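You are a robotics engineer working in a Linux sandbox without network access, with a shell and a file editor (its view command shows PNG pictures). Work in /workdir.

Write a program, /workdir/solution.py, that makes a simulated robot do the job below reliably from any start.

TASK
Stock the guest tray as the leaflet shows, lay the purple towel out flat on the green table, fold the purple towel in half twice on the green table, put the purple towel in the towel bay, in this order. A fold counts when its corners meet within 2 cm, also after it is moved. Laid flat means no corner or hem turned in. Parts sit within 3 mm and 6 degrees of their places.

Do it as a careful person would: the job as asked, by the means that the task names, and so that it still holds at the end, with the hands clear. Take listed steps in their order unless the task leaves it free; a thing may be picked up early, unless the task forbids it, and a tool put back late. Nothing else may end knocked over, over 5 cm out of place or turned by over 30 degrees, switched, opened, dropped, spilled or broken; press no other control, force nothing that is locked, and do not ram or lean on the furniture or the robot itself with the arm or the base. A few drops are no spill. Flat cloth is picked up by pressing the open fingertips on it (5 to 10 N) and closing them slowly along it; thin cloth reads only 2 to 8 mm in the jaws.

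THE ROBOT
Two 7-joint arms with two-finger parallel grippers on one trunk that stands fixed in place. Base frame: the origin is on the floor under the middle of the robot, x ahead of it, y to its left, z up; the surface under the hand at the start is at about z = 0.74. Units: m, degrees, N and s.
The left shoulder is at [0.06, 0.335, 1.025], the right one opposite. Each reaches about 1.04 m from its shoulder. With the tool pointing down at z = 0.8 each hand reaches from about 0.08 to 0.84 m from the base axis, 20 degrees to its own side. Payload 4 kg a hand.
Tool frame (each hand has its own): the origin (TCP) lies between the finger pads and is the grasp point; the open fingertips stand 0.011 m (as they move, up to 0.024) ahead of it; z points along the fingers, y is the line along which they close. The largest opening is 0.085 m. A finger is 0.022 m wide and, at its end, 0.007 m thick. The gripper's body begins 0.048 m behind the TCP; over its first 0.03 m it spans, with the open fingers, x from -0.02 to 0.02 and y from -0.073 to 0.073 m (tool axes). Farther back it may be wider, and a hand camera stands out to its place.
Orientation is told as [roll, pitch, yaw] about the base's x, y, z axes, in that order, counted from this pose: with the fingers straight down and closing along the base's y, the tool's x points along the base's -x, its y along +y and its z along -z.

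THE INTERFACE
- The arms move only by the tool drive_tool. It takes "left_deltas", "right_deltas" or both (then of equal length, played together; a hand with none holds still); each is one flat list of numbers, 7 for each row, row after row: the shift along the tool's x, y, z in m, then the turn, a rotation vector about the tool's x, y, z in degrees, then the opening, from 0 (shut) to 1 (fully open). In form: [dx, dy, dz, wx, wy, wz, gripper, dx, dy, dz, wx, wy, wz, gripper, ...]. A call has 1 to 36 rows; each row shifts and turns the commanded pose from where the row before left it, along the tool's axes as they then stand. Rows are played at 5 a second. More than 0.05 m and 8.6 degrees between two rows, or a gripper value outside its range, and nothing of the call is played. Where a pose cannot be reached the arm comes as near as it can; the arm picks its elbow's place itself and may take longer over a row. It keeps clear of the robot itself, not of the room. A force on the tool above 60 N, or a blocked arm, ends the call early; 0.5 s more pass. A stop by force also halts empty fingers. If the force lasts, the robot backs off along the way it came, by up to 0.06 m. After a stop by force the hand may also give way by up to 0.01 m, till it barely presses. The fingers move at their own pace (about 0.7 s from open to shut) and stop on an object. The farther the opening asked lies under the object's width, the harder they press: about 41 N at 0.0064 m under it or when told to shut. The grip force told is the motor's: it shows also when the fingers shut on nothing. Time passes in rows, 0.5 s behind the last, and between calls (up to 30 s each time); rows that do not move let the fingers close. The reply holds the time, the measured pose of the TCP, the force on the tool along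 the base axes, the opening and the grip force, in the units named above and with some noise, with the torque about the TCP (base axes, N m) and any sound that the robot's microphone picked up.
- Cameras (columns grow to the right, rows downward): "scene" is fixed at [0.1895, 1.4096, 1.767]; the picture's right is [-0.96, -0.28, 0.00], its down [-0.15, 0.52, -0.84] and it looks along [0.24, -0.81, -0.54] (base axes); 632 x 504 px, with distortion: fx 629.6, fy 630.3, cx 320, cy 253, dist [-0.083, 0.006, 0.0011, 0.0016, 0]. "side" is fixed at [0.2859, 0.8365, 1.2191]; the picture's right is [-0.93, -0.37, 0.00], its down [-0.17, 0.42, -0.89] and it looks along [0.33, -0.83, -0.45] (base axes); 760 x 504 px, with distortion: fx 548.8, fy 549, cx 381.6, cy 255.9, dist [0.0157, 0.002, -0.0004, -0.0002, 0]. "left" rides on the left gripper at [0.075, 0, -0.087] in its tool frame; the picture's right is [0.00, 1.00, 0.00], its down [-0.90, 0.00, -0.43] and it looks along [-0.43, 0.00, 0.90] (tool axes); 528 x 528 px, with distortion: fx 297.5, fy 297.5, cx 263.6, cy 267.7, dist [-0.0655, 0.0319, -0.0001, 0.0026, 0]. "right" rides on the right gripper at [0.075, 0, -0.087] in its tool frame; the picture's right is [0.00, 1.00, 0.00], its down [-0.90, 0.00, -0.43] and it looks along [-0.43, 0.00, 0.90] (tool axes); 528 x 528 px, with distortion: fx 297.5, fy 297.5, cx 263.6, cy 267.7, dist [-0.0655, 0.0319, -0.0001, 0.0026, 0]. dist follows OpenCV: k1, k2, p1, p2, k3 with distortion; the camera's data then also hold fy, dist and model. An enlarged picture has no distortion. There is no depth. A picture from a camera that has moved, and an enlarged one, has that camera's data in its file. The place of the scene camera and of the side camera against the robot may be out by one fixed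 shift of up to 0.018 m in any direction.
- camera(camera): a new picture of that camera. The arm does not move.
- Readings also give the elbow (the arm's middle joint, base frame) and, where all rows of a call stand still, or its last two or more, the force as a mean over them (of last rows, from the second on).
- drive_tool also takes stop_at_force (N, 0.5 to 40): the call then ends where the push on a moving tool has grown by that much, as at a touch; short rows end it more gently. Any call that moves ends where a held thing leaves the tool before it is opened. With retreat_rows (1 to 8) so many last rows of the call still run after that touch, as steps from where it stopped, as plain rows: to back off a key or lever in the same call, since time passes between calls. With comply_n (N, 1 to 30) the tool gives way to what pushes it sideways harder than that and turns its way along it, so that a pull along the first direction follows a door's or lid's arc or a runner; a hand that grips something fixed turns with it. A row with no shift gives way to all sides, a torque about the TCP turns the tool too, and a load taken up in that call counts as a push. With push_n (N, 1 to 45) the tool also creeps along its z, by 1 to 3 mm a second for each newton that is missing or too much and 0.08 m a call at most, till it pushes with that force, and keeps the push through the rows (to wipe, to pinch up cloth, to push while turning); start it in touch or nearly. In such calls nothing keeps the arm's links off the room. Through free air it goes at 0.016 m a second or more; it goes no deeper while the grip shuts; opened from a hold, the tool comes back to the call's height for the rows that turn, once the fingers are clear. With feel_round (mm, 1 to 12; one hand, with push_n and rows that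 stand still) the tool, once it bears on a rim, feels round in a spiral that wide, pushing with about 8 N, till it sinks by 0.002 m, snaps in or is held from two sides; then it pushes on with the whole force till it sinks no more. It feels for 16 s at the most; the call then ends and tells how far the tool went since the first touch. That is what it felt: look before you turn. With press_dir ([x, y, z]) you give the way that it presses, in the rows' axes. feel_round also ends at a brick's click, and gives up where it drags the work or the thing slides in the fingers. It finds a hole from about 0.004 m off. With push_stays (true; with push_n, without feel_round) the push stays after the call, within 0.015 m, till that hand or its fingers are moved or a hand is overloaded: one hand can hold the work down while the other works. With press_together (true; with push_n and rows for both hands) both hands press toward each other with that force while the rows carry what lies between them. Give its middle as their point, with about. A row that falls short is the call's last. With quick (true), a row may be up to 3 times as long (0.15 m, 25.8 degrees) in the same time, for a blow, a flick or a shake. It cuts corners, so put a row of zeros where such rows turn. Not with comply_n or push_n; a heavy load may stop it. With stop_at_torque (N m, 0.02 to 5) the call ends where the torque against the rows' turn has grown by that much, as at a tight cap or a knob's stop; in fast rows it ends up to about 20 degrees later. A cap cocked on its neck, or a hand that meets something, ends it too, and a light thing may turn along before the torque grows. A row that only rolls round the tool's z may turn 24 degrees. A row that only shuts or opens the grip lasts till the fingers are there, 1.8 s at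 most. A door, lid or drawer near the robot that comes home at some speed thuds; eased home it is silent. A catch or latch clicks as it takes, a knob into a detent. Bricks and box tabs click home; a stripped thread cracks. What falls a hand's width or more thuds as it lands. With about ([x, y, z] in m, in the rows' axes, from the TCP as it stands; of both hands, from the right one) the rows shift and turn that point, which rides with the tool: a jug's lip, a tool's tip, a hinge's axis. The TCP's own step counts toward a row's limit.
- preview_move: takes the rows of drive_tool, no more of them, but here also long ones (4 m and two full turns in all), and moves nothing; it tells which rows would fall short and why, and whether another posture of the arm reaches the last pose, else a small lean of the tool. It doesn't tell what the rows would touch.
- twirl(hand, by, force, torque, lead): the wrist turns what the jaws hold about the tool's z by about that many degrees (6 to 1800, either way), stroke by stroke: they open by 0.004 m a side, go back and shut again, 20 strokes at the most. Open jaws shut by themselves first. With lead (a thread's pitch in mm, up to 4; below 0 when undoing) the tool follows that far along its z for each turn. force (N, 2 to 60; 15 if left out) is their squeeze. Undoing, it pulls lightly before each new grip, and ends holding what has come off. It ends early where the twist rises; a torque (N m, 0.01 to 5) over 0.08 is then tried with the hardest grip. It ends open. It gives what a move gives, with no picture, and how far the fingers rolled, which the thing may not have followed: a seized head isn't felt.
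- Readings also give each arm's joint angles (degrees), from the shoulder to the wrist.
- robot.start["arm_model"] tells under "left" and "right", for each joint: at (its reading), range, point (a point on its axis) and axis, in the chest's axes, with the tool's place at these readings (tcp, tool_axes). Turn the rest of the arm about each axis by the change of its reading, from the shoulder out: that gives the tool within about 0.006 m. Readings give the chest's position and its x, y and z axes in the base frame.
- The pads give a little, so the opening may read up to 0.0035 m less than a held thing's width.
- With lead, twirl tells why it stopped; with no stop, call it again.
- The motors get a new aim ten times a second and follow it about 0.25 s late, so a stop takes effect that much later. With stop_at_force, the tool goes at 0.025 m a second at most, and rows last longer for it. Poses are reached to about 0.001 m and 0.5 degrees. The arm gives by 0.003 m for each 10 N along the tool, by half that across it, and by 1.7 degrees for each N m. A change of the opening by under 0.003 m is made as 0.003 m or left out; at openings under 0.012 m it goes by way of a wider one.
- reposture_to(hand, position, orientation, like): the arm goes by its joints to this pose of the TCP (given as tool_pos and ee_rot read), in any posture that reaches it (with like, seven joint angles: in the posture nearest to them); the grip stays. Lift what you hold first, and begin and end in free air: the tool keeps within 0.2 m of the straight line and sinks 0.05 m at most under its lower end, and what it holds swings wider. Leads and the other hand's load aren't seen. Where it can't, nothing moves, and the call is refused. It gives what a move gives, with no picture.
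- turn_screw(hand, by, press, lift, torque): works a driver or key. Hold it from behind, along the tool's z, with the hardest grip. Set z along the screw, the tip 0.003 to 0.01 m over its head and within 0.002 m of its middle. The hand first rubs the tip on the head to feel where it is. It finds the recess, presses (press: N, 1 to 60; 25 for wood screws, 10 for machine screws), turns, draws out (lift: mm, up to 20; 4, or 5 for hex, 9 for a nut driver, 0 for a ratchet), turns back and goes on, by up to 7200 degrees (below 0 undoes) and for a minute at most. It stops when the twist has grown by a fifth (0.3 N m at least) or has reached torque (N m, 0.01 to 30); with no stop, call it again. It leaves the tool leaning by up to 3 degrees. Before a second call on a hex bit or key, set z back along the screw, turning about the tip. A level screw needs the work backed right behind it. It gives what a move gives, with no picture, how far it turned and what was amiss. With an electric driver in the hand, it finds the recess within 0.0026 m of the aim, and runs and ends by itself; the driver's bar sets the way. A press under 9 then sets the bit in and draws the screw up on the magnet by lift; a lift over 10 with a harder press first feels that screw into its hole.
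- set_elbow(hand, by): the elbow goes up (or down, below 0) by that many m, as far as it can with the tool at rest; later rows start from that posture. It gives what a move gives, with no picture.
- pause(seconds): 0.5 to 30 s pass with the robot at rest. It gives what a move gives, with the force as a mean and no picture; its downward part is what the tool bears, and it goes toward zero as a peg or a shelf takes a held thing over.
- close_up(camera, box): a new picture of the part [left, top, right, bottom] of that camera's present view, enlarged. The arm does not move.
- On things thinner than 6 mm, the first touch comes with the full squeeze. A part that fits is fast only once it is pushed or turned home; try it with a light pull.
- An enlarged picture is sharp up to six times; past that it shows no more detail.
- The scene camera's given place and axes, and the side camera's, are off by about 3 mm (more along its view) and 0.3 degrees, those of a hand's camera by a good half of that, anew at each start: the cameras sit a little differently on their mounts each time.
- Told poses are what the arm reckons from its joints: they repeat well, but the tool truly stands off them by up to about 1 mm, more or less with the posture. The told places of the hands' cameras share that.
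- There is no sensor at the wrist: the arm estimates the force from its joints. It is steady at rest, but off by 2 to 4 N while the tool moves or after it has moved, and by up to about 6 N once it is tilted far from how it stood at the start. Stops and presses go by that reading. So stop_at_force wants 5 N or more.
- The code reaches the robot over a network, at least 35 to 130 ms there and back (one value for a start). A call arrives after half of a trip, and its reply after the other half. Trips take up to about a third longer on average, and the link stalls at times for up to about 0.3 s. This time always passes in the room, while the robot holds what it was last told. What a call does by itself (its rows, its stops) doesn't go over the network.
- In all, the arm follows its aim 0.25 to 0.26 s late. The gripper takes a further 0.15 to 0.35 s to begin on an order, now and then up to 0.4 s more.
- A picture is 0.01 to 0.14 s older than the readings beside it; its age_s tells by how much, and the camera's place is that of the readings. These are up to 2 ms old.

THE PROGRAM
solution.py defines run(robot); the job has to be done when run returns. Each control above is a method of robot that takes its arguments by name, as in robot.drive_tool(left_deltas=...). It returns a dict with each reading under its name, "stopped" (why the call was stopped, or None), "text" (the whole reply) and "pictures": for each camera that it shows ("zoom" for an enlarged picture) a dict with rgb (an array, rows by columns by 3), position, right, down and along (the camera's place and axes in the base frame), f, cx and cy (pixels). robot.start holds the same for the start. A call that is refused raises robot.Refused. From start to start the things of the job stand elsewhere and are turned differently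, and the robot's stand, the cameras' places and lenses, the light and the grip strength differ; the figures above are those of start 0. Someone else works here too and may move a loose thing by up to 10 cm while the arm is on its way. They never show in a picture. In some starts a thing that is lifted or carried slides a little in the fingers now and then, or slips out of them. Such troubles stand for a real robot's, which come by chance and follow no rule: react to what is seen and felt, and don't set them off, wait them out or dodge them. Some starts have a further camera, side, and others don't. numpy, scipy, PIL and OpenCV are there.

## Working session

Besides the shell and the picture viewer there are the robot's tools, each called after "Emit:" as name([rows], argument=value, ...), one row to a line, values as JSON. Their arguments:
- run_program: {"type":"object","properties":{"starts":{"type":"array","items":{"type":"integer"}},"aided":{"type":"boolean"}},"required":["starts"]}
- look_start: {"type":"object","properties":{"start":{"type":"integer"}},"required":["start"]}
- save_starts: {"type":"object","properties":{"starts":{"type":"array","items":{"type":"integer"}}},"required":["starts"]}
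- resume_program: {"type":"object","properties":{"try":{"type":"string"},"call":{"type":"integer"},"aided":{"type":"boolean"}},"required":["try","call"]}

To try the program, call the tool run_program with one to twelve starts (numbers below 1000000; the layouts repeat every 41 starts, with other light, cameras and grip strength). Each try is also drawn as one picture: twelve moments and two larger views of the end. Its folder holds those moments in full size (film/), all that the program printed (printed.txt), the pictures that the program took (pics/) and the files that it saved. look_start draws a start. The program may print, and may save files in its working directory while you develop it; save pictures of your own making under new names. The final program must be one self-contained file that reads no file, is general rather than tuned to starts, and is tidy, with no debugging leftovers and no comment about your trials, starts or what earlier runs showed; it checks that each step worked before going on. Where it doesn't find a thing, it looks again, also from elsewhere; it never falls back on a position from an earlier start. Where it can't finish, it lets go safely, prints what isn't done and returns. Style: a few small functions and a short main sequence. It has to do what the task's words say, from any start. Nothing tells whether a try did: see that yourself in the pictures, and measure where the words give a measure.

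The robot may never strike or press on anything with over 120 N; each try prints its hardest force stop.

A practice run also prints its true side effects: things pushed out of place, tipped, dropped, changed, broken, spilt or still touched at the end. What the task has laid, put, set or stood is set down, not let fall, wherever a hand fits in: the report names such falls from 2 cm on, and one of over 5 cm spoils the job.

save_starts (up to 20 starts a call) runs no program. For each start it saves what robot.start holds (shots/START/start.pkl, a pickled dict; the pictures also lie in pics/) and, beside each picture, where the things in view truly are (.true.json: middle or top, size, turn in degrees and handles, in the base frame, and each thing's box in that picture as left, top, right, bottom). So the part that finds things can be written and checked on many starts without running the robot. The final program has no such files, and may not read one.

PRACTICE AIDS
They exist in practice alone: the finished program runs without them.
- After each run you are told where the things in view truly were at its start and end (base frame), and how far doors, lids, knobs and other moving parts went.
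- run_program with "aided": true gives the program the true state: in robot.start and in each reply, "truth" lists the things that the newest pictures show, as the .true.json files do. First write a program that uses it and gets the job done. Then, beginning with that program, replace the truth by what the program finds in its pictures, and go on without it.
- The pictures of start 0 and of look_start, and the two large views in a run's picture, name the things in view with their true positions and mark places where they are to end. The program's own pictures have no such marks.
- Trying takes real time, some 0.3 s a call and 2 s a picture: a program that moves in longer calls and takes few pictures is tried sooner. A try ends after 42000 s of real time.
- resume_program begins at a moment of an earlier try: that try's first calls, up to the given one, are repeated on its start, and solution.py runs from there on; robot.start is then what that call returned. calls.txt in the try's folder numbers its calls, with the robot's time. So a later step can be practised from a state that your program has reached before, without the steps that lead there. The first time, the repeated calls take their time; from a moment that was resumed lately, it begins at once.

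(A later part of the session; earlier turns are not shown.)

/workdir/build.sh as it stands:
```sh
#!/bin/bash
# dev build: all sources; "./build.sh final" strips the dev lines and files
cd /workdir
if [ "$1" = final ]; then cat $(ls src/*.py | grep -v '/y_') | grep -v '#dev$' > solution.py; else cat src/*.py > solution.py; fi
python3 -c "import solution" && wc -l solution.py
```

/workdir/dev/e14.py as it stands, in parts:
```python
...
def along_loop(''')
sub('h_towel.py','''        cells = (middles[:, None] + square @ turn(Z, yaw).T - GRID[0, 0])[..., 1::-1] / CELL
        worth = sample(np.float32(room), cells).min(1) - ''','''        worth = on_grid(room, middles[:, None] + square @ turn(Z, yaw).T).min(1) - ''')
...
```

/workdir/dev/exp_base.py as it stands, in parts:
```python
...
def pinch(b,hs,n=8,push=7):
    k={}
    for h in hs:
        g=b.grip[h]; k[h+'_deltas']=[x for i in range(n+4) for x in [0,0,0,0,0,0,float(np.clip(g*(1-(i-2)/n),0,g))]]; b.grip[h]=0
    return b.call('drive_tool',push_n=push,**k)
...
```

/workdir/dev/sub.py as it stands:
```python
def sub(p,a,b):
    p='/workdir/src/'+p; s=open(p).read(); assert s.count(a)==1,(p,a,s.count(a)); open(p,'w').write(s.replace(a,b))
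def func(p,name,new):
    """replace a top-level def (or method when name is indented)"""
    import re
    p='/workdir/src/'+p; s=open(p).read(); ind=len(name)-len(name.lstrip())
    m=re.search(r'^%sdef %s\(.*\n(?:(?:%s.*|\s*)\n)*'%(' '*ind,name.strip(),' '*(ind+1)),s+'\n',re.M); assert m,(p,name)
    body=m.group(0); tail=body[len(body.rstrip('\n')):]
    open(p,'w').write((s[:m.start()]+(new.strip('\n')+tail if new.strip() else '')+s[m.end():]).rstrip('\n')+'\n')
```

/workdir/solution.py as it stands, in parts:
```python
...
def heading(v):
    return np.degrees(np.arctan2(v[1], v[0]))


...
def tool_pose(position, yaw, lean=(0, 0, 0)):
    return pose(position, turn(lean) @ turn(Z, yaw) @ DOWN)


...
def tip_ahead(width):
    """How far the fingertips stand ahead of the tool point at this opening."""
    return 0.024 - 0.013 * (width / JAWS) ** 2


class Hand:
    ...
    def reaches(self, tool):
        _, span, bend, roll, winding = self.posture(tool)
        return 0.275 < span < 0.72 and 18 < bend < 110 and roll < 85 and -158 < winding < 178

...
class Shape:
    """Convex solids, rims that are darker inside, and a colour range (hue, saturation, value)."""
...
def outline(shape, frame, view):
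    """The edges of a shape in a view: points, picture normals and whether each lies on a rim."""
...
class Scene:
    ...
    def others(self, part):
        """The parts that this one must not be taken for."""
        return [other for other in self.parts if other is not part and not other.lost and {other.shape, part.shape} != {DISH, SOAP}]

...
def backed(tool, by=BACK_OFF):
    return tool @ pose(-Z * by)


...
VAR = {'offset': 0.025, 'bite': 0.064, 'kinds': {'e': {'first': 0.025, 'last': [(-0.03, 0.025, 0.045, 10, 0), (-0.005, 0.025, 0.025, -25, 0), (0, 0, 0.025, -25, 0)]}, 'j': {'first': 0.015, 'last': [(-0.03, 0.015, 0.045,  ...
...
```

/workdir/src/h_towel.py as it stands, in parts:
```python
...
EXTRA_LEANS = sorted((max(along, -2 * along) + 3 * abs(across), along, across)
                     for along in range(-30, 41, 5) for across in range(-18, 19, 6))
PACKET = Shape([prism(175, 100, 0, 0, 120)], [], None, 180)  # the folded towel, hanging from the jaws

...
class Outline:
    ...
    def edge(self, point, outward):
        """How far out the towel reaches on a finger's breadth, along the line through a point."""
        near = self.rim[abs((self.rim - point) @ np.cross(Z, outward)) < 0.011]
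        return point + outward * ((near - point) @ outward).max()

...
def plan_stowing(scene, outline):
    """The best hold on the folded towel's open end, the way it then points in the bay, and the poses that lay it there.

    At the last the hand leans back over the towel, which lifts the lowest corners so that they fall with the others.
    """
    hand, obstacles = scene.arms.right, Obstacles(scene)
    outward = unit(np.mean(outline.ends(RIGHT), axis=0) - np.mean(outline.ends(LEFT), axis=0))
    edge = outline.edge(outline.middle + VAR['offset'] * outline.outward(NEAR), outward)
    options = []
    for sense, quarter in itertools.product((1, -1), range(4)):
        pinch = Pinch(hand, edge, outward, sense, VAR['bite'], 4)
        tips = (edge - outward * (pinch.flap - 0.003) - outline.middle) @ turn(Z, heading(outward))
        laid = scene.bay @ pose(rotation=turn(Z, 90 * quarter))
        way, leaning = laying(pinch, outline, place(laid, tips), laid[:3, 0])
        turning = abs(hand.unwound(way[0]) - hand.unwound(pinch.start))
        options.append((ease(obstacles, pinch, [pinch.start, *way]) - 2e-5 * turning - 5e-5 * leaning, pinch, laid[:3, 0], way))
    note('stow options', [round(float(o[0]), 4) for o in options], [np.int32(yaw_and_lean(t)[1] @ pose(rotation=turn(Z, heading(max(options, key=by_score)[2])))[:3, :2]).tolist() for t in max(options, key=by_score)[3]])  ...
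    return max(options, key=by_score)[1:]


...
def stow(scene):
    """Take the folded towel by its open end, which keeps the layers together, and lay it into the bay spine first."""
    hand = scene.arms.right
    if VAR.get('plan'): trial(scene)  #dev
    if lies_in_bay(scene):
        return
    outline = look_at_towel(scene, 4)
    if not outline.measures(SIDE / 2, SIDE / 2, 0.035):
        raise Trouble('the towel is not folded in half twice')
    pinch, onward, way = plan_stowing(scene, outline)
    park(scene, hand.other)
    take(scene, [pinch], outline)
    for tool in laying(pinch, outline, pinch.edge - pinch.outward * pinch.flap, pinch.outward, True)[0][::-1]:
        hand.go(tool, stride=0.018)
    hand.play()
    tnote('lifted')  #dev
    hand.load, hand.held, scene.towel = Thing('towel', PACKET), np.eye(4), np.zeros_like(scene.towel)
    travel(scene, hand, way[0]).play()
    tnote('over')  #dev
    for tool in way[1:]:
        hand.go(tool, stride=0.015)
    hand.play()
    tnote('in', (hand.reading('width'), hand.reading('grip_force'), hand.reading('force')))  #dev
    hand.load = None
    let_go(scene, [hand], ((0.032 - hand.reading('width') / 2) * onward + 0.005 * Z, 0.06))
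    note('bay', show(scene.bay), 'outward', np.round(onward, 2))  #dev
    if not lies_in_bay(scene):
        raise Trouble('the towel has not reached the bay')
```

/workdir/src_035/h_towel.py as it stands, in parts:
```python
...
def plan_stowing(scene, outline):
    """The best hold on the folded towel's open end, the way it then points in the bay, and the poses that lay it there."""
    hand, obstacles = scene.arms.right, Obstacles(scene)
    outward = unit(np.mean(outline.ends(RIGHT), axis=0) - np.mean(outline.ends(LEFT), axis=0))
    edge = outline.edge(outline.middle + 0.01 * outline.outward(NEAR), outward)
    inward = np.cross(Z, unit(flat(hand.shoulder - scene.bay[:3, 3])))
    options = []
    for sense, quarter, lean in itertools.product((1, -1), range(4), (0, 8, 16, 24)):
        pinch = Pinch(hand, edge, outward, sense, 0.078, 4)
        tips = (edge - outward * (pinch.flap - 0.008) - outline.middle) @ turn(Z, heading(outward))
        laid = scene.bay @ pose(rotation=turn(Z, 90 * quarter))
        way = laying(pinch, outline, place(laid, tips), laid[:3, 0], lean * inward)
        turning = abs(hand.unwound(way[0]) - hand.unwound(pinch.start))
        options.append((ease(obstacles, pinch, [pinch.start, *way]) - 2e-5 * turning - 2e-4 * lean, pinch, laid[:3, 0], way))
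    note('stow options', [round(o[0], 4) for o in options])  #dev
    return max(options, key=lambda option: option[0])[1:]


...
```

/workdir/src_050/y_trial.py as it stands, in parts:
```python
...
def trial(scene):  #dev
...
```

```bash
cd /workdir/dev; cat > e56.py <<'EOF'
from sub import *
func('h_towel.py','laying','''
def laying(pinch, outline, tips, outward, ending):
    """The poses that lay the hanging towel down till the fingertips are over a point, and what their leans cost."""
    hanging = (pinch.edge - outline.edge(pinch.edge, -pinch.outward)) @ pinch.outward - pinch.flap
    stations = [(-hanging, ending[0][1], hanging + clearance, 10) for clearance in (0.05, 0.02)] + ending
    sideways, yaw, way, cost = np.cross(Z, outward), heading(outward) + 90 * pinch.sense, [], 0
    for ahead, aside, height, lean in stations:
        at = tips + outward * ahead + sideways * aside + Z * height
        for awkwardness, along, across in EXTRA_LEANS:
            tool = backed(tool_pose(at, yaw, (lean + along) * sideways + across * outward), tip_ahead(0))
            if pinch.hand.reaches(tool):
                break
        way.append(tool)
        cost += (5 if lean < 0 else 1) * awkwardness
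    return way, cost
''')
sub('h_towel.py',"PACKET = Shape(","""# The last stations of the fingertips that lay the folded towel down: ahead, aside, height, and the hand's lean.
# Leaning back over the towel lifts the lowest corners, so that they fall with the others; the pull aside smooths it.
STRAIGHT = [(-0.03, 0, 0.045, 10), (0, 0, 0.025, 10)]
SMOOTHING = [(-0.03, 0.018, 0.045, 10), (-0.005, 0.018, 0.025, -25), (0, -0.005, 0.025, -25)]
PACKET = Shape(""")
sub('h_towel.py','''    """The best hold on the folded towel's open end, the way it then points in the bay, and the poses that lay it there.

    At the last the hand leans back over the towel, which lifts the lowest corners so that they fall with the others.
    """''','''    """The best hold on the folded towel's open end, the way it then points in the bay, and the poses that lay it there."""''')
sub('h_towel.py',"VAR['offset']","0.024")
sub('h_towel.py',"VAR['bite']","0.064")
sub('h_towel.py',"laid[:3, 0])\n        turning","laid[:3, 0], SMOOTHING)\n        turning")
sub('h_towel.py',"pinch.outward, True)[0][::-1]","pinch.outward, STRAIGHT)[0][::-1]")
sub('h_towel.py',"    if VAR.get('plan'): trial(scene)  #dev\n","")
EOF
python3 e56.py; cd ..; mv src/y_trial.py dev/y_trial_old.py; grep -n "VAR" src/[a-h]*.py src/z_main.py; ./build.sh final; cp solution.py final_056.py; cp -r src src_056; sed -n 1,400p solution.py
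```

```text
src/g_parts.py:261:        if part.shape is BOX and VAR.get('boxerr'): e = VAR['boxerr'][part.seat[0] > 50]; home = moved(home, Z * e); note('INJECT height', e)  #dev
1972 solution.py
"""Stock the guest tray, then flatten, fold and stow the towel.

The left hand fetches each part to a free spot of the table, and the right hand seats it in the
tray. Everything is located by fitting shape models to the pictures of the hand cameras.
Units are metres, degrees and newtons; poses are 4 x 4 matrices in the base frame.
"""
import copy
import itertools
from contextlib import suppress
from dataclasses import dataclass, replace
from functools import cached_property, lru_cache
from operator import itemgetter

import cv2
import numpy as np
from scipy import ndimage
from scipy.spatial.transform import Rotation

X, Y, Z = np.eye(3)
TABLE = 0.74
JAWS = 0.085
DOWN = np.diag([-1.0, 1.0, -1.0])


class Trouble(Exception):
    """A step did not work out; the scene has to be looked at again."""


# ---------------------------------------------------------------- geometry

def unit(v):
    return v / np.maximum(np.linalg.norm(v, axis=-1, keepdims=True), 1e-12)


def flat(v):
    return np.asarray(v, float) * (1, 1, 0)


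def distance(a, b):
    return float(np.linalg.norm(np.asarray(a) - b))


def heading(v):
    return np.degrees(np.arctan2(v[1], v[0]))


def nearest_turn(angle, to):
    """The same direction as this angle, within half a turn of another."""
    return to + (angle - to + 180) % 360 - 180


def angle_between(a, b):
    return np.degrees(np.arccos(np.clip(unit(a) @ unit(b), -1, 1)))


def turn(axis, degrees=1.0):
    return Rotation.from_rotvec(np.asarray(axis, float) * degrees, degrees=True).as_matrix()


def rotvec(rotation):
    return Rotation.from_matrix(rotation).as_rotvec(degrees=True)


def pose(position=(0, 0, 0), rotation=np.eye(3)):
    result = np.eye(4)
    result[:3, :3], result[:3, 3] = rotation, position
    return result


def place(frame, points):
    return np.asarray(points) @ frame[:3, :3].T + frame[:3, 3]


def moved(frame, shift):
    return pose(shift) @ frame


def inverse(frame):
    return np.linalg.inv(frame)


def swing(start, end):
    """The shortest rotation, as a vector in degrees, that takes one direction to another."""
    return unit(np.cross(start, end)) * angle_between(start, end)


def tilt_of(frame):
    return angle_between(frame[:3, 2], Z)


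def lies(frame):
    return abs(frame[2, 2]) < 0.5


def levelled(rotation):
    """The nearest rotation that has one of its axes upright."""
    axis = rotation[:, abs(rotation[2]).argmax()]
    return turn(swing(axis, Z * np.sign(axis[2]))) @ rotation


def tool_pose(position, yaw, lean=(0, 0, 0)):
    return pose(position, turn(lean) @ turn(Z, yaw) @ DOWN)


def yaw_and_lean(tool):
    lean = swing(-Z, tool[:3, 2])
    return heading(turn(lean).T @ tool[:3, :3] @ -X), lean


# ---------------------------------------------------------------- moving the arms

UPPER_ARM, FOREARM, WRIST_TO_TOOL = 0.421, 0.314, 0.3095


def tip_ahead(width):
    """How far the fingertips stand ahead of the tool point at this opening."""
    return 0.024 - 0.013 * (width / JAWS) ** 2


class Hand:
    """One arm: the pose that it was last sent to, and the rows that wait to be played."""

    def __init__(self, arms, name, side):
        self.arms, self.name, self.side = arms, name, side
        self.shoulder = np.array([0.06, 0.335 * side, 1.025])
        self.opening = min(self.reading('width'), JAWS)
        self.load = self.held = None  # the part in the jaws, and its pose in the tool's frame
        self.resume()

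    @property
    def other(self):
        return self.arms.hands[self.side > 0]

    def reading(self, what):
        return self.arms.latest[f'{self.name}_{what}']

    def measured(self):
        rotation = Rotation.from_euler('xyz', self.reading('ee_rot'), degrees=True).as_matrix()
        return pose(self.reading('tool_pos'), rotation @ DOWN)

    def holds(self):
        return self.reading('grip_force') > 5 and self.reading('width') > self.opening + 0.001

    def resume(self):
        """Carry on from where the arm really is."""
        self.rows, self.aim = [], self.measured()
        self.yaw = self.unwound(self.aim, self.reading('joint angles')[6])

    def wrist_and_elbow(self, tool):
        """Where they are from the shoulder at this pose, with the elbow up."""
        arm = tool[:3, 3] - WRIST_TO_TOOL * tool[:3, 2] - self.shoulder
        along = min((arm @ arm + UPPER_ARM ** 2 - FOREARM ** 2) / (2 * np.linalg.norm(arm)), UPPER_ARM)
        return arm, unit(arm) * along + unit(Z - unit(arm) * unit(arm)[2]) * np.sqrt(UPPER_ARM ** 2 - along ** 2)

    def posture(self, tool):
        """Bearing, span, wrist bend, forearm roll and wrist winding at this pose, with the elbow up."""
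        arm, elbow = self.wrist_and_elbow(tool)
        hinge = np.cross(tool[:3, 2], arm - elbow) @ tool[:3, :3]
        winding = nearest_turn(self.side * (90 - heading(hinge)), 15)
        roll = angle_between(tool[:3, :3] @ hinge, np.cross(arm, Z))
        return heading(arm), np.linalg.norm(arm), angle_between(arm - elbow, tool[:3, 2]), roll, winding

    def unwound(self, tool, winding=15):
        """The yaw of a pose, counted so that the wrist is wound about this much there."""
        bearing, *_, exact = self.posture(tool)
        return nearest_turn(yaw_and_lean(tool)[0], bearing + 180 - self.side * nearest_turn(exact, winding))

    def reaches(self, tool):
        _, span, bend, roll, winding = self.posture(tool)
        return 0.275 < span < 0.72 and 18 < bend < 110 and roll < 85 and -158 < winding < 178

    def path(self, start, yaw, goal, stride, rows=1):
        """Evenly spaced poses from start (at this unwound yaw) to goal, and the yaw at the end."""
        end = self.unwound(goal)
        if abs(nearest_turn(end, yaw) - yaw) < 5:
            end = nearest_turn(end, yaw)
        lean, last_lean = yaw_and_lean(start)[1], yaw_and_lean(goal)[1]
        turning = np.hypot(end - yaw, distance(lean, last_lean)) * 1.06
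        count = int(max(rows, np.ceil(distance(start[:3, 3], goal[:3, 3]) / stride), np.ceil(turning / 8)))
        return [tool_pose(start[:3, 3] + (goal[:3, 3] - start[:3, 3]) * t, yaw + (end - yaw) * t,
                          lean + (last_lean - lean) * t) for t in np.arange(1, count + 1) / count], end

    def step(self, goal, opening=None):
        """Queue one row."""
        change = inverse(self.aim) @ goal
        self.opening = self.opening if opening is None else float(np.clip(opening, 0, JAWS))
        self.rows.append([*change[:3, 3], *rotvec(change[:3, :3]), self.opening / JAWS])
        self.aim = goal

    def go(self, goal, opening=None, stride=0.045, rows=1):
        """Queue a straight move."""
        poses, self.yaw = self.path(self.aim, self.yaw, goal, stride, rows)
        for each in poses:
            self.step(each, opening)
        return self

    def shift(self, by, opening=None, stride=0.045):
        return self.go(moved(self.aim, by), opening, stride)

    def grip(self, opening):
        self.step(self.aim, opening)
        self.play()

    def reposture(self, tool):
        """Go to a pose by the joints, ending with the elbow up."""
        bearing, _, bend, _, winding = self.posture(tool)
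        angles = Rotation.from_matrix(tool[:3, :3] @ DOWN).as_euler('xyz', degrees=True)
        self.arms.call('reposture_to', hand=self.name, position=tool[:3, 3].tolist(), orientation=angles.tolist(),
                       like=[-float(bearing), 20, 0, 80, 0, float(bend), float(winding)])
        self.resume()

    def play(self, **options):
        return self.arms.play(**options)

    def arrive(self):
        """Run the queued rows, and raise the elbow again if it has sunk on the way."""
        self.play()
        sunk = self.shoulder[2] + self.wrist_and_elbow(self.aim)[1][2] - self.reading('elbow')[2]
        if sunk > 0.035:
            with suppress(Trouble):
                self.arms.call('set_elbow', hand=self.name, by=float(sunk))
            self.resume()


class Arms:
    """Plays the queued rows of both hands together and keeps the newest readings."""

    def __init__(self, robot):
        self.robot, self.latest = robot, robot.start
        self.left, self.right = self.hands = Hand(self, 'left', 1), Hand(self, 'right', -1)

    def call(self, control, **arguments):
        try:
            reply = getattr(self.robot, control)(**arguments)
        except self.robot.Refused as refusal:
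            for hand in self.hands:
                hand.resume()
            raise Trouble(f'{control} was refused: {refusal}') from refusal
        self.latest = reply if 'left_tool_pos' in reply else self.latest
        return reply

    def play(self, **options):
        """Run the queued rows. With options the tool may feel its way; tells why it stopped."""
        movers = [hand for hand in self.hands if hand.rows]
        stopped = None
        while not stopped and any(hand.rows for hand in movers):
            count = min(36, max(len(hand.rows) for hand in movers))
            deltas = {}
            for hand in movers:
                rows = (hand.rows + [[0] * 6 + [hand.opening / JAWS]] * count)[:count]
                deltas[f'{hand.name}_deltas'] = [float(value) for row in rows for value in row]
                hand.rows = hand.rows[count:]
            stopped = self.call('drive_tool', **deltas, **options)['stopped']
        for hand in movers:
            error = inverse(hand.aim) @ hand.measured()
            if not options and (np.linalg.norm(error[:3, 3]) > 0.012 or np.linalg.norm(rotvec(error[:3, :3])) > 5):
                stopped = stopped or f'the {hand.name} hand fell short'
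            hand.resume()
        if stopped and not options:
            raise Trouble(stopped)
        return stopped


# ---------------------------------------------------------------- shapes (sizes given in mm)

def loop(length, width, corner, height, at=(0, 0)):
    """The outline of a level rectangle with rounded corners."""
    points = []
    for quarter, (sx, sy) in enumerate([(1, 1), (-1, 1), (-1, -1), (1, -1)]):
        for angle in np.radians(90 * quarter + np.linspace(0, 90, 2 + int(min(corner, 10)))):
            points.append([at[0] + sx * (length / 2 - corner) + corner * np.cos(angle),
                           at[1] + sy * (width / 2 - corner) + corner * np.sin(angle), height])
    return np.array(points) / 1000


def ring(diameter, height, at=(0, 0)):
    return loop(diameter, diameter, diameter / 2, height, at)


def prism(length, width, corner, bottom, top, at=(0, 0)):
    return np.vstack([loop(length, width, corner, bottom, at), loop(length, width, corner, top, at)])


def lathed(*profile):
    return np.vstack([ring(diameter, height) for diameter, height in profile])


@dataclass(eq=False)
class Shape:
    """Convex solids, rims that are darker inside, and a colour range (hue, saturation, value)."""
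    solids: list
    rims: list
    colour: tuple
    symmetry: int  # the turn after which it looks the same; 0 if round
    blocks: list = None  # what the hand must avoid, if not the solids
    label: str = None  # how white a bottle's lettering is (0 to 9), every 5 degrees across its -y side
    topple: float = 90  # its tilt when it has fallen over

    @cached_property
    def points(self):
        return np.vstack(self.solids)

    @cached_property
    def size(self):
        return np.ptp(self.points, axis=0)

    @cached_property
    def middle(self):
        return Z * (self.points[:, 2].min() + self.size[2] / 2)

    @property
    def sides(self):
        """The attitudes in which it lies when it has fallen over."""
        return [turn(Y, self.topple)] + [turn(X, 90)] * bool(self.symmetry)

    def lit(self, attitude):
        """The same shape, allowed to look brighter if it is tipped over, with its sides to the light."""
        return self if attitude[2, 2] > 0.7 else replace(self, colour=(*self.colour[:2], (self.colour[2][0], 1.5)))

    def bare(self, above=0):
        """The same shape in any colour, and only as much of it as stands above a height."""
        return replace(self, solids=[np.maximum(solid, (-1, -1, above)) for solid in self.solids], colour=ANY_COLOUR)


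ANY_COLOUR = ((0, 360), (0, 1), (0, 9))


def bottle(colour, label):
    return Shape([lathed((28, 0), (30, 1), (30, 65), (20, 71.5)), lathed((20, 71.5), (20, 86))], [], colour, 0, label=label)


CUP = Shape([lathed((55, 0), (56, 1), (56, 74.3), (54.6, 75))], [ring(50, 75)], ((125, 175), (0.18, 0.6), (0.08, 0.62)), 0)
LID = Shape([lathed((46, 0), (48, 6)), lathed((58, 6), (58, 9), (16, 13)), lathed((15, 13), (15, 26), (13, 28))], [],
            ((110, 190), (0.02, 0.32), (0.5, 1.5)), 0, topple=142)
BOX = Shape([np.vstack([prism(24, 18, 1, 0.7, 159.3), prism(22.6, 16.6, 0.5, 0, 160)]), prism(23.4, 17.4, 0.5, 159.6, 159.7)], [],
            ((37, 85), (0.14, 0.52), (0.23, 1.3)), 180)
DISH = Shape([np.vstack([loop(65, 41, 1.5, 0), loop(71.4, 47.4, 4.7, 1.3), prism(74, 50, 6, 4.5, 18)])], [loop(68.6, 44.6, 3, 18)],
             ((0, 360), (0, 0.15), (0.55, 1.5)), 180)
SOAP = Shape([np.vstack([prism(62, 38, 5, 3, 21), prism(56, 32, 2, 0, 24)])], [], ((38, 75), (0.42, 1), (0.45, 1.5)), 180)
BLUE_BOTTLE = bottle(((178, 225), (0.25, 1), (0.25, 1.3)), '028999999699999996999999950')
PINK_BOTTLE = bottle(((320, 375), (0.14, 0.8), (0.25, 1.3)), '015545854245665652577564110')
LEAFLET = Shape([np.vstack([loop(420, 193, 0, 0), loop(420, 2, 0, 265, (0, 70))])], [], ((0, 360), (0, 0.16), (0.5, 1.5)), 360,
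                [prism(420, 193 - 0.63 * low, 0, low, low + 26.5, (0, 0.315 * low)) for low in np.arange(10) * 26.5])
PADS = Shape([prism(21.8, 37.5, 4.9, 42.6, 49.05)[:, [0, 2, 1]] * (1, side, 1) + (0.0004, 0, -0.008) for side in (1, -1)],
             [], ANY_COLOUR, 360)

TRAY_TOP = 26
CUP_HOLE, DISH_RECESS, BAY = (-62, 135), (-58, 66), (0, -70)
BOX_SLOTS, BOTTLE_HOLES = [(12, 142), (72, 142)], [(14, 66), (76, 66)]
TRAY = Shape([prism(210, 350, 0.5, 0, TRAY_TOP)],
             [ring(57.6, TRAY_TOP, CUP_HOLE), loop(75.6, 51.6, 0, TRAY_TOP, DISH_RECESS), loop(198, 198, 0, TRAY_TOP, BAY)]
             + [loop(25.6, 19.6, 0, TRAY_TOP, at) for at in BOX_SLOTS]
             + [ring(31.5, TRAY_TOP, at) for at in BOTTLE_HOLES], ((15, 44), (0.33, 0.85), (0.15, 1.1)), 360,
             [prism(210, 350, 0, 0, 5)] + [prism(*size, 0, 0, TRAY_TOP, at) for size, at in [
                 ((210, 146), (0, 102)), ((210, 6), (0, -172)), ((6, 350), (102, 0)), ((6, 350), (-102, 0))]])
BOARD = Shape([prism(200, 300, 0, 0, 7)], [], ((0, 360), (0, 0.3), (0.14, 0.52)), 180)
HOLDER = Shape([prism(36, 30, 0, 0, 20)], [], None, 180)
TOWEL_COLOUR = ((235, 300), (0.12, 1), (0.08, 1.2))
TABLE_COLOUR = ((120, 168), (0.12, 0.32), (0.45, 1.05))


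def hand_blocks(width):
    """Boxes (low corner, high corner) in the tool frame that hold the gripper at this opening."""
    inner, tip = width * 500, tip_ahead(width) * 1000
    finger = [((-8, inner, tip - 8), (8, inner + 7, tip)),
              ((-11, inner, tip - 38), (11, inner + 7, tip - 3)),
              ((-8, inner, tip - 38), (8, inner + 13, tip - 8)),
              ((-18, max(inner - 1, 0), tip - 60), (18, inner + 31, tip - 38)),
              ((-20, 0, -100), (20, 64 + inner / 4.5, -48))]
    mirrored = [((a[0], -b[1], a[2]), (b[0], -a[1], b[2])) for a, b in finger]
    behind = [((-55, -38, -125), (38, 38, -80)), ((38, -24, -122), (102, 24, -82)),
              ((-47, -47, -300), (47, 47, -125)), ((47, -45, -170), (82, 45, -138))]
    return np.array(finger + mirrored + behind) / 1000


# ---------------------------------------------------------------- pictures

CAMERA_MOUNT, CAMERA_AXIS = np.array([0.075, 0, -0.087]), np.array([-0.43, 0, 0.9])
FAINT_EDGE = 0.005
SURE, LIKELY = 0.74, 0.42  # match scores
by_score = itemgetter(0)
CELL = 0.004
GRID = np.array([[(x, y, TABLE) for y in np.arange(-0.92, 0.8, CELL)] for x in np.arange(0.16, 1.08, CELL)])


class View:
    """An undistorted picture from a hand camera, with a mask of where the gripper is not."""

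    def __init__(self, picture, tool, width, mount, balance=1):
        lens = np.array([[picture['f'], 0, picture['cx']], [0, picture.get('fy', picture['f']), picture['cy']], [0, 0, 1]])
        self.rgb = cv2.undistort(np.float32(picture['rgb'][..., :3] / 255 * balance), lens, np.array(picture.get('dist', [0.0] * 5)))
        self.position = place(tool, mount)
        self.matrix = lens @ np.array([picture['right'], picture['down'], picture['along']])
        self.free = np.ones(self.rgb.shape[:2], np.uint8)
        for block in hand_blocks(width)[:10]:
            corners = np.array(list(itertools.product(*block.T)))
            self.fill(self.free, place(tool, corners), 0)
        self.free = cv2.erode(self.free, np.ones((5, 5), np.uint8), borderValue=0)

    def depth(self, points):
```

```bash
cd /workdir/dev; python3 -c "from mkvar import *; mk(dict(TOWEL, only=None, attempts=12), {}, {})"
```

```text
2100 solution.py
```

Emit:
run_program(starts=[335,358,362,364,343,352,339], aided=true)

```text
start 335: the program ran to its end; ended at 653 s after 322 calls; force stops 0; side effects: none; picture: runs/056_start335/film.png
truly, at the start (base frame, m): guest tray middle [0.641, -0.508, 0.753], turned -83.0 degrees; green rinsing cup middle [0.601, 0.313, 0.784], turned -91.0 degrees; green cup lid middle [0.413, 0.34, 0.76], turned 119.0 degrees; shampoo bottle middle [0.68, 0.197, 0.79], turned -91.0 degrees; body wash bottle middle [0.61, 0.198, 0.79], turned -91.0 degrees; white soap dish middle [0.411, 0.223, 0.755], turned 164.0 degrees; yellow soap bar middle [0.53, 0.214, 0.759], turned -91.0 degrees; toothbrush box middle [0.687, 0.332, 0.827], turned -91.0 degrees; toothbrush box middle [0.686, 0.272, 0.827], turned -91.0 degrees;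 purple towel middle [0.634, -0.106, 0.754], its own corners [[0.732, 0.041, 0.743], [0.481, 0.035, 0.744], [0.547, -0.25, 0.743], [0.752, -0.257, 0.758]], 61% lying open; green table top [0.77, -0.1, 0.74], turned -90.0 degrees; towel bay top [0.572, -0.516, 0.745], turned -83.0 degrees; grey parts board middle [0.566, 0.258, 0.753], turned -91.0 degrees
truly, at the end (base frame, m): guest tray middle [0.641, -0.508, 0.753], turned -83.0 degrees; green rinsing cup middle [0.767, -0.43, 0.791], turned -128.0 degrees; green cup lid middle [0.766, -0.43, 0.836], turned 79.0 degrees; shampoo bottle middle [0.709, -0.514, 0.788], turned -84.0 degrees; body wash bottle middle [0.716, -0.575, 0.788], turned -82.0 degrees; white soap dish middle [0.699, -0.442, 0.769], turned 97.0 degrees; yellow soap bar middle [0.699, -0.442, 0.776], turned -83.0 degrees; toothbrush box middle [0.791, -0.561, 0.825], turned -83.0 degrees; toothbrush box middle [0.783, -0.502, 0.825], turned -83.0 degrees; purple towel middle [0.565, -0.52, 0.758], its own corners [[0.502, -0.613, 0.756], [0.503, -0.607, 0.766], [0.503, -0.606, 0.748], [0.51, -0.611, 0.752]], 26% lying open; green table top [0.77, -0.1, 0.74], turned -90.0 degrees; towel bay top [0.572, -0.516, 0.745], turned -83.0 degrees; grey parts board middle [0.566, 0.258, 0.753], turned -91.0 degrees
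truly, parts that move: brown carton left bottom flap turns from 90 (shut) to 0 (open) degrees: 0 at the start, 0 to 0 on the way, 0 at the end; brown carton front bottom flap turns from 90 (shut) to 0 (open) degrees: 0 at the start, 0 to 0 on the way, 0 at the end; brown carton back bottom flap turns from 90 (shut) to 0 (open) degrees: 0 at the start, 0 to 0 on the way, 0 at the end; brown carton right bottom flap turns from 90 (shut) to 0 (open) degrees: -0 at the start, -0 to -0 on the way, -0 at the end

start 358: the program ran to its end; ended at 701 s after 340 calls; force stops 0; side effects: none; picture: runs/056_start358/film.png
truly, at the start (base frame, m): guest tray middle [0.641, -0.502, 0.753], turned -55.0 degrees; green rinsing cup middle [0.6, 0.342, 0.784], turned -94.0 degrees; green cup lid middle [0.51, 0.348, 0.761], turned -94.0 degrees; shampoo bottle middle [0.427, 0.355, 0.79], turned -4.0 degrees; body wash bottle middle [0.449, 0.44, 0.755], turned -3.0 degrees; white soap dish middle [0.417, 0.264, 0.756], turned 71.0 degrees; yellow soap bar middle [0.523, 0.247, 0.759], turned -94.0 degrees; toothbrush box middle [0.686, 0.356, 0.827], turned -94.0 degrees; toothbrush box middle [0.682, 0.296, 0.827], turned -94.0 degrees; purple towel middle [0.569, -0.049, 0.754], its own corners [[0.7, 0.069, 0.743], [0.455, 0.125, 0.744], [0.45, -0.167, 0.743], [0.646, -0.225, 0.758]], 62% lying open; green table top [0.77, -0.05, 0.74], turned -90.0 degrees; towel bay top [0.584, -0.542, 0.745], turned -55.0 degrees; grey parts board middle [0.561, 0.289, 0.753], turned -94.0 degrees
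truly, at the end (base frame, m): guest tray middle [0.641, -0.502, 0.753], turned -55.0 degrees; green rinsing cup middle [0.717, -0.374, 0.791], turned -100.0 degrees; green cup lid middle [0.717, -0.375, 0.836], turned -98.0 degrees; shampoo bottle middle [0.704, -0.476, 0.788], turned -55.0 degrees; body wash bottle middle [0.739, -0.526, 0.788], turned -55.0 degrees; white soap dish middle [0.664, -0.416, 0.772], turned -55.0 degrees; yellow soap bar middle [0.662, -0.417, 0.779], turned 125.0 degrees; toothbrush box middle [0.799, -0.479, 0.825], turned 125.0 degrees; toothbrush box middle [0.765, -0.43, 0.825], turned -55.0 degrees; purple towel middle [0.585, -0.553, 0.758], its own corners [[0.565, -0.665, 0.756], [0.568, -0.657, 0.767], [0.567, -0.653, 0.748], [0.572, -0.663, 0.752]], 27% lying open; green table top [0.77, -0.05, 0.74], turned -90.0 degrees; towel bay top [0.584, -0.542, 0.745], turned -55.0 degrees; grey parts board middle [0.561, 0.289, 0.753], turned -94.0 degrees
Trouble: the fingers missed the soap

start 362: the program ran to its end; ended at 856 s after 430 calls; force stops 0; side effects: none; picture: runs/056_start362/film.png
truly, at the start (base frame, m): guest tray middle [0.713, -0.472, 0.753], turned -21.0 degrees; green rinsing cup middle [0.619, 0.408, 0.784], turned -95.0 degrees; green cup lid middle [0.529, 0.415, 0.761], turned -95.0 degrees; shampoo bottle middle [0.401, 0.25, 0.783], turned 98.0 degrees; body wash bottle middle [0.62, 0.292, 0.79], turned -95.0 degrees; white soap dish middle [0.414, 0.333, 0.754], turned -19.0 degrees; yellow soap bar middle [0.447, 0.429, 0.759], turned 78.0 degrees; toothbrush box middle [0.705, 0.421, 0.827], turned -95.0 degrees; toothbrush box middle [0.701, 0.361, 0.827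], turned -95.0 degrees; purple towel middle [0.55, 0.012, 0.754], its own corners [[0.671, 0.14, 0.743], [0.423, 0.176, 0.744], [0.441, -0.116, 0.743], [0.641, -0.157, 0.758]], 62% lying open; green table top [0.77, 0.0, 0.74], turned -90.0 degrees; towel bay top [0.688, -0.538, 0.745], turned -21.0 degrees; grey parts board middle [0.58, 0.356, 0.753], turned -95.0 degrees
truly, at the end (base frame, m): guest tray middle [0.713, -0.472, 0.753], turned -21.0 degrees; green rinsing cup middle [0.704, -0.324, 0.791], turned -99.0 degrees; green cup lid middle [0.704, -0.324, 0.836], turned -106.0 degrees; shampoo bottle middle [0.75, -0.416, 0.788], turned -21.0 degrees; body wash bottle middle [0.807, -0.438, 0.788], turned -21.0 degrees; white soap dish middle [0.682, -0.39, 0.769], turned -21.0 degrees; yellow soap bar middle [0.681, -0.39, 0.776], turned -21.0 degrees; toothbrush box middle [0.774, -0.344, 0.825], turned -21.0 degrees; toothbrush box middle [0.83, -0.366, 0.825], turned 159.0 degrees; purple towel middle [0.688, -0.539, 0.758], its own corners [[0.581, -0.571, 0.757], [0.589, -0.572, 0.768], [0.584, -0.571, 0.748], [0.587, -0.576, 0.753]], 26% lying open; green table top [0.77, 0.0, 0.74], turned -90.0 degrees; towel bay top [0.688, -0.538, 0.745], turned -21.0 degrees; grey parts board middle [0.58, 0.356, 0.753], turned -95.0 degrees
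truly, parts that move: brown carton left bottom flap turns from 90 (shut) to 0 (open) degrees: 0 at the start, 0 to 0 on the way, 0 at the end; brown carton front bottom flap turns from 90 (shut) to 0 (open) degrees: 0 at the start, 0 to 0 on the way, 0 at the end; brown carton right bottom flap turns from 90 (shut) to 0 (open) degrees: -0 at the start, -0 to -0 on the way, -0 at the end; brown carton back bottom flap turns from 90 (shut) to 0 (open) degrees: 0 at the start, 0 to 0 on the way, 0 at the end
Trouble: stopped in row 16 (left hand): the held thing left the tool; the commanded pose is now the measured one
Trouble: stopped in row 15 (right hand): the held thing left the tool; the commanded pose is now the measured one
Trouble: stopped in row 5 (right hand): the held thing left the tool; the commanded pose is now the measured one
Trouble: the shampoo does not sit in its place

start 364: the program ran to its end; ended at 703 s after 336 calls; force stops 0; side effects: none; picture: runs/056_start364/film.png
truly, at the start (base frame, m): guest tray middle [0.67, -0.578, 0.753], turned -52.0 degrees; green rinsing cup middle [0.617, 0.264, 0.784], turned -93.0 degrees; green cup lid middle [0.418, 0.284, 0.758], turned 28.0 degrees; shampoo bottle middle [0.691, 0.144, 0.79], turned -93.0 degrees; body wash bottle middle [0.621, 0.148, 0.79], turned -93.0 degrees; white soap dish middle [0.462, 0.172, 0.756], turned -93.0 degrees; yellow soap bar middle [0.542, 0.167, 0.759], turned -93.0 degrees; toothbrush box middle [0.703, 0.279, 0.827], turned -93.0 degrees; toothbrush box middle [0.7, 0.219, 0.827], turned -93.0 degrees; purple towel middle [0.633, -0.105, 0.754], its own corners [[0.745, 0.032, 0.743], [0.494, 0.049, 0.744], [0.533, -0.24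, 0.743], [0.736, -0.267, 0.758]], 63% lying open; green table top [0.77, -0.1, 0.74], turned -90.0 degrees; towel bay top [0.615, -0.621, 0.745], turned -52.0 degrees; grey parts board middle [0.579, 0.21, 0.753], turned -93.0 degrees
truly, at the end (base frame, m): guest tray middle [0.669, -0.578, 0.753], turned -52.0 degrees; green rinsing cup middle [0.736, -0.446, 0.791], turned -94.0 degrees; green cup lid middle [0.737, -0.447, 0.836], turned 38.0 degrees; shampoo bottle middle [0.729, -0.548, 0.788], turned -50.0 degrees; body wash bottle middle [0.768, -0.596, 0.788], turned -51.0 degrees; white soap dish middle [0.686, -0.492, 0.769], turned -52.0 degrees; yellow soap bar middle [0.684, -0.492, 0.776], turned 128.0 degrees; toothbrush box middle [0.788, -0.501, 0.825], turned -52.0 degrees; toothbrush box middle [0.825, -0.546, 0.825], turned 128.0 degrees; purple towel middle [0.616, -0.63, 0.758], its own corners [[0.594, -0.736, 0.759], [0.593, -0.731, 0.765], [0.593, -0.733, 0.748], [0.596, -0.738, 0.753]], 27% lying open; green table top [0.77, -0.1, 0.74], turned -90.0 degrees; towel bay top [0.614, -0.622, 0.745], turned -52.0 degrees; grey parts board middle [0.579, 0.21, 0.753], turned -93.0 degrees
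truly, parts that move: brown carton left bottom flap turns from 90 (shut) to 0 (open) degrees: 0 at the start, 0 to 0 on the way, 0 at the end; brown carton front bottom flap turns from 90 (shut) to 0 (open) degrees: 0 at the start, 0 to 0 on the way, 0 at the end; brown carton back bottom flap turns from 90 (shut) to 0 (open) degrees: 0 at the start, 0 to 0 on the way, 0 at the end
Trouble: the fingers missed the soap

start 343: the program ran to its end; ended at 705 s after 349 calls; force stops 0; side effects: none; picture: runs/056_start343/film.png
truly, at the start (base frame, m): guest tray middle [0.744, -0.578, 0.753], turned 39.0 degrees; green rinsing cup middle [0.608, 0.287, 0.784], turned -90.0 degrees; green cup lid middle [0.518, 0.288, 0.761], turned -90.0 degrees; shampoo bottle middle [0.687, 0.171, 0.79], turned -90.0 degrees; body wash bottle middle [0.617, 0.172, 0.79], turned -90.0 degrees; white soap dish middle [0.407, 0.177, 0.754], turned 158.0 degrees; yellow soap bar middle [0.432, 0.306, 0.759], turned -104.0 degrees; toothbrush box middle [0.693, 0.306, 0.827], turned -90.0 degrees; toothbrush box middle [0.692, 0.246, 0.827], turned -90.0 degrees; purple towel middle [0.582, -0.121, 0.754], its own corners [[0.709, 0.002, 0.743], [0.462, 0.048, 0.744], [0.468, -0.244, 0.743], [0.666, -0.294, 0.758]], 62% lying open; green table top [0.77, -0.1, 0.74], turned -90.0 degrees; towel bay top [0.788, -0.633, 0.745], turned 39.0 degrees
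truly, at the end (base frame, m): guest tray middle [0.745, -0.578, 0.753], turned 39.0 degrees; green rinsing cup middle [0.612, -0.511, 0.791], turned -101.0 degrees; green cup lid middle [0.613, -0.511, 0.836], turned -87.0 degrees; shampoo bottle middle [0.715, -0.518, 0.788], turned 41.0 degrees; body wash bottle middle [0.762, -0.479, 0.788], turned 39.0 degrees; white soap dish middle [0.657, -0.563, 0.769], turned 39.0 degrees; yellow soap bar middle [0.659, -0.563, 0.776], turned -141.0 degrees; toothbrush box middle [0.665, -0.46, 0.825], turned -140.0 degrees; toothbrush box middle [0.712, -0.422, 0.825], turned -140.0 degrees; purple towel middle [0.788, -0.637, 0.757], its own corners [[0.773, -0.747, 0.757], [0.762, -0.733, 0.769], [0.782, -0.741, 0.748], [0.77, -0.744, 0.752]], 27% lying open; green table top [0.77, -0.1, 0.74], turned -90.0 degrees; towel bay top [0.789, -0.632, 0.745], turned 39.0 degrees; grey parts board middle [0.572, 0.232, 0.753], turned -90.0 degrees
truly, parts that move: brown carton left bottom flap turns from 90 (shut) to 0 (open) degrees: 0 at the start, 0 to 0 on the way, 0 at the end; brown carton front bottom flap turns from 90 (shut) to 0 (open) degrees: 0 at the start, 0 to 0 on the way, 0 at the end; brown carton back bottom flap turns from 90 (shut) to 0 (open) degrees: 0 at the start, 0 to 0 on the way, 0 at the end; brown carton right bottom flap turns from 90 (shut) to 0 (open) degrees: -0 at the start, -0 to -0 on the way, -0 at the end
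Trouble: stopped in row 6 (right hand): the held thing left the tool; the commanded pose is now the measured one

start 352: the program ran to its end; ended at 640 s after 317 calls; force stops 0; side effects: none; picture: runs/056_start352/film.png
truly, at the start (base frame, m): guest tray middle [0.671, -0.319, 0.753], turned -96.0 degrees; green rinsing cup middle [0.656, 0.382, 0.784], turned -88.0 degrees; green cup lid middle [0.566, 0.379, 0.761], turned -88.0 degrees; shampoo bottle middle [0.74, 0.269, 0.79], turned -88.0 degrees; body wash bottle middle [0.67, 0.267, 0.79], turned -88.0 degrees; white soap dish middle [0.454, 0.365, 0.754], turned 130.0 degrees; yellow soap bar middle [0.487, 0.258, 0.759], turned 75.0 degrees; toothbrush box middle [0.741, 0.404, 0.827], turned -88.0 degrees; toothbrush box middle [0.743, 0.344, 0.827], turned -88.0 degrees; purple towel middle [0.626, 0.012, 0.754], its own corners [[0.787, 0.084, 0.743], [0.571, 0.213, 0.744], [0.476, -0.064, 0.743], [0.645, -0.179, 0.758]], 63% lying open; green table top [0.82, 0.0, 0.74], turned -90.0 degrees; towel bay top [0.601, -0.311, 0.745], turned -96.0 degrees
truly, at the end (base frame, m): guest tray middle [0.671, -0.319, 0.753], turned -96.0 degrees; green rinsing cup middle [0.811, -0.272, 0.791], turned -91.0 degrees; green cup lid middle [0.811, -0.272, 0.836], turned -94.0 degrees; shampoo bottle middle [0.735, -0.34, 0.788], turned -97.0 degrees; body wash bottle middle [0.728, -0.402, 0.788], turned -97.0 degrees; white soap dish middle [0.743, -0.27, 0.769], turned -96.0 degrees; yellow soap bar middle [0.743, -0.269, 0.776], turned 83.0 degrees; toothbrush box middle [0.803, -0.406, 0.825], turned -96.0 degrees; toothbrush box middle [0.81, -0.347, 0.825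], turned -96.0 degrees; purple towel middle [0.599, -0.317, 0.758], its own corners [[0.509, -0.383, 0.757], [0.515, -0.38, 0.767], [0.51, -0.381, 0.748], [0.506, -0.371, 0.753]], 26% lying open; green table top [0.82, 0.0, 0.74], turned -90.0 degrees; towel bay top [0.601, -0.311, 0.745], turned -96.0 degrees; grey parts board middle [0.623, 0.326, 0.753], turned -88.0 degrees
truly, parts that move: brown carton left wall turns from 90 (shut) to 0 (open) degrees: 2 at the start, 2 to 2 on the way, 2 at the end; brown carton left bottom flap turns from 90 (shut) to 0 (open) degrees: 0 at the start, 0 to 0 on the way, 0 at the end; brown carton back bottom flap turns from 90 (shut) to 0 (open) degrees: 0 at the start, 0 to 0 on the way, 0 at the end; brown carton front bottom flap turns from 90 (shut) to 0 (open) degrees: 0 at the start, 0 to 0 on the way, 0 at the end; brown carton back wall turns from 90 (shut) to 0 (open) degrees: 178 at the start, 178 to 178 on the way, 178 at the end; brown carton right bottom flap turns from 90 (shut) to 0 (open) degrees: -0 at the start, -0 to -0 on the way, -0 at the end

start 339: the program ran to its end; ended at 722 s after 334 calls; force stops 0; side effects: none; picture: runs/056_start339/film.png
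truly, at the start (base frame, m): guest tray middle [0.508, -0.523, 0.753], turned -51.0 degrees; green rinsing cup middle [0.511, 0.314, 0.784], turned -91.0 degrees; green cup lid middle [0.421, 0.315, 0.761], turned -91.0 degrees; shampoo bottle middle [0.283, 0.321, 0.755], turned -89.0 degrees; body wash bottle middle [0.519, 0.199, 0.79], turned -91.0 degrees; white soap dish middle [0.327, 0.177, 0.756], turned -108.0 degrees; yellow soap bar middle [0.44, 0.215, 0.759], turned -91.0 degrees; toothbrush box middle [0.596, 0.333, 0.827], turned -91.0 degrees; toothbrush box middle [0.595, 0.273, 0.827], turned -91.0 degrees; purple towel middle [0.489, -0.127, 0.754], its own corners [[0.636, -0.029, 0.743], [0.401, 0.061, 0.744], [0.355, -0.228, 0.743], [0.541, -0.312, 0.758]], 63% lying open; green table top [0.67, -0.1, 0.74], turned -90.0 degrees; towel bay top [0.453, -0.567, 0.745], turned -51.0 degrees; grey parts board middle [0.475, 0.259, 0.753], turned -91.0 degrees; leaflet middle [0.841, -0.031, 0.873], turned -98.0 degrees
truly, at the end (base frame, m): guest tray middle [0.508, -0.523, 0.753], turned -51.0 degrees; green rinsing cup middle [0.574, -0.39, 0.791], turned -99.0 degrees; green cup lid middle [0.573, -0.39, 0.836], turned -93.0 degrees; shampoo bottle middle [0.568, -0.493, 0.788], turned -51.0 degrees; body wash bottle middle [0.607, -0.541, 0.788], turned -50.0 degrees; white soap dish middle [0.523, -0.436, 0.769], turned 129.0 degrees; yellow soap bar middle [0.523, -0.437, 0.776], turned -51.0 degrees; toothbrush box middle [0.664, -0.489, 0.825], turned 129.0 degrees; toothbrush box middle [0.625, -0.443, 0.825], turned -51.0 degrees; purple towel middle [0.446, -0.57, 0.76], its own corners [[0.344, -0.541, 0.757], [0.352, -0.547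, 0.768], [0.33, -0.563, 0.748], [0.353, -0.536, 0.753]], 27% lying open; green table top [0.67, -0.1, 0.74], turned -90.0 degrees; towel bay top [0.453, -0.567, 0.745], turned -51.0 degrees; grey parts board middle [0.475, 0.259, 0.753], turned -91.0 degrees
```

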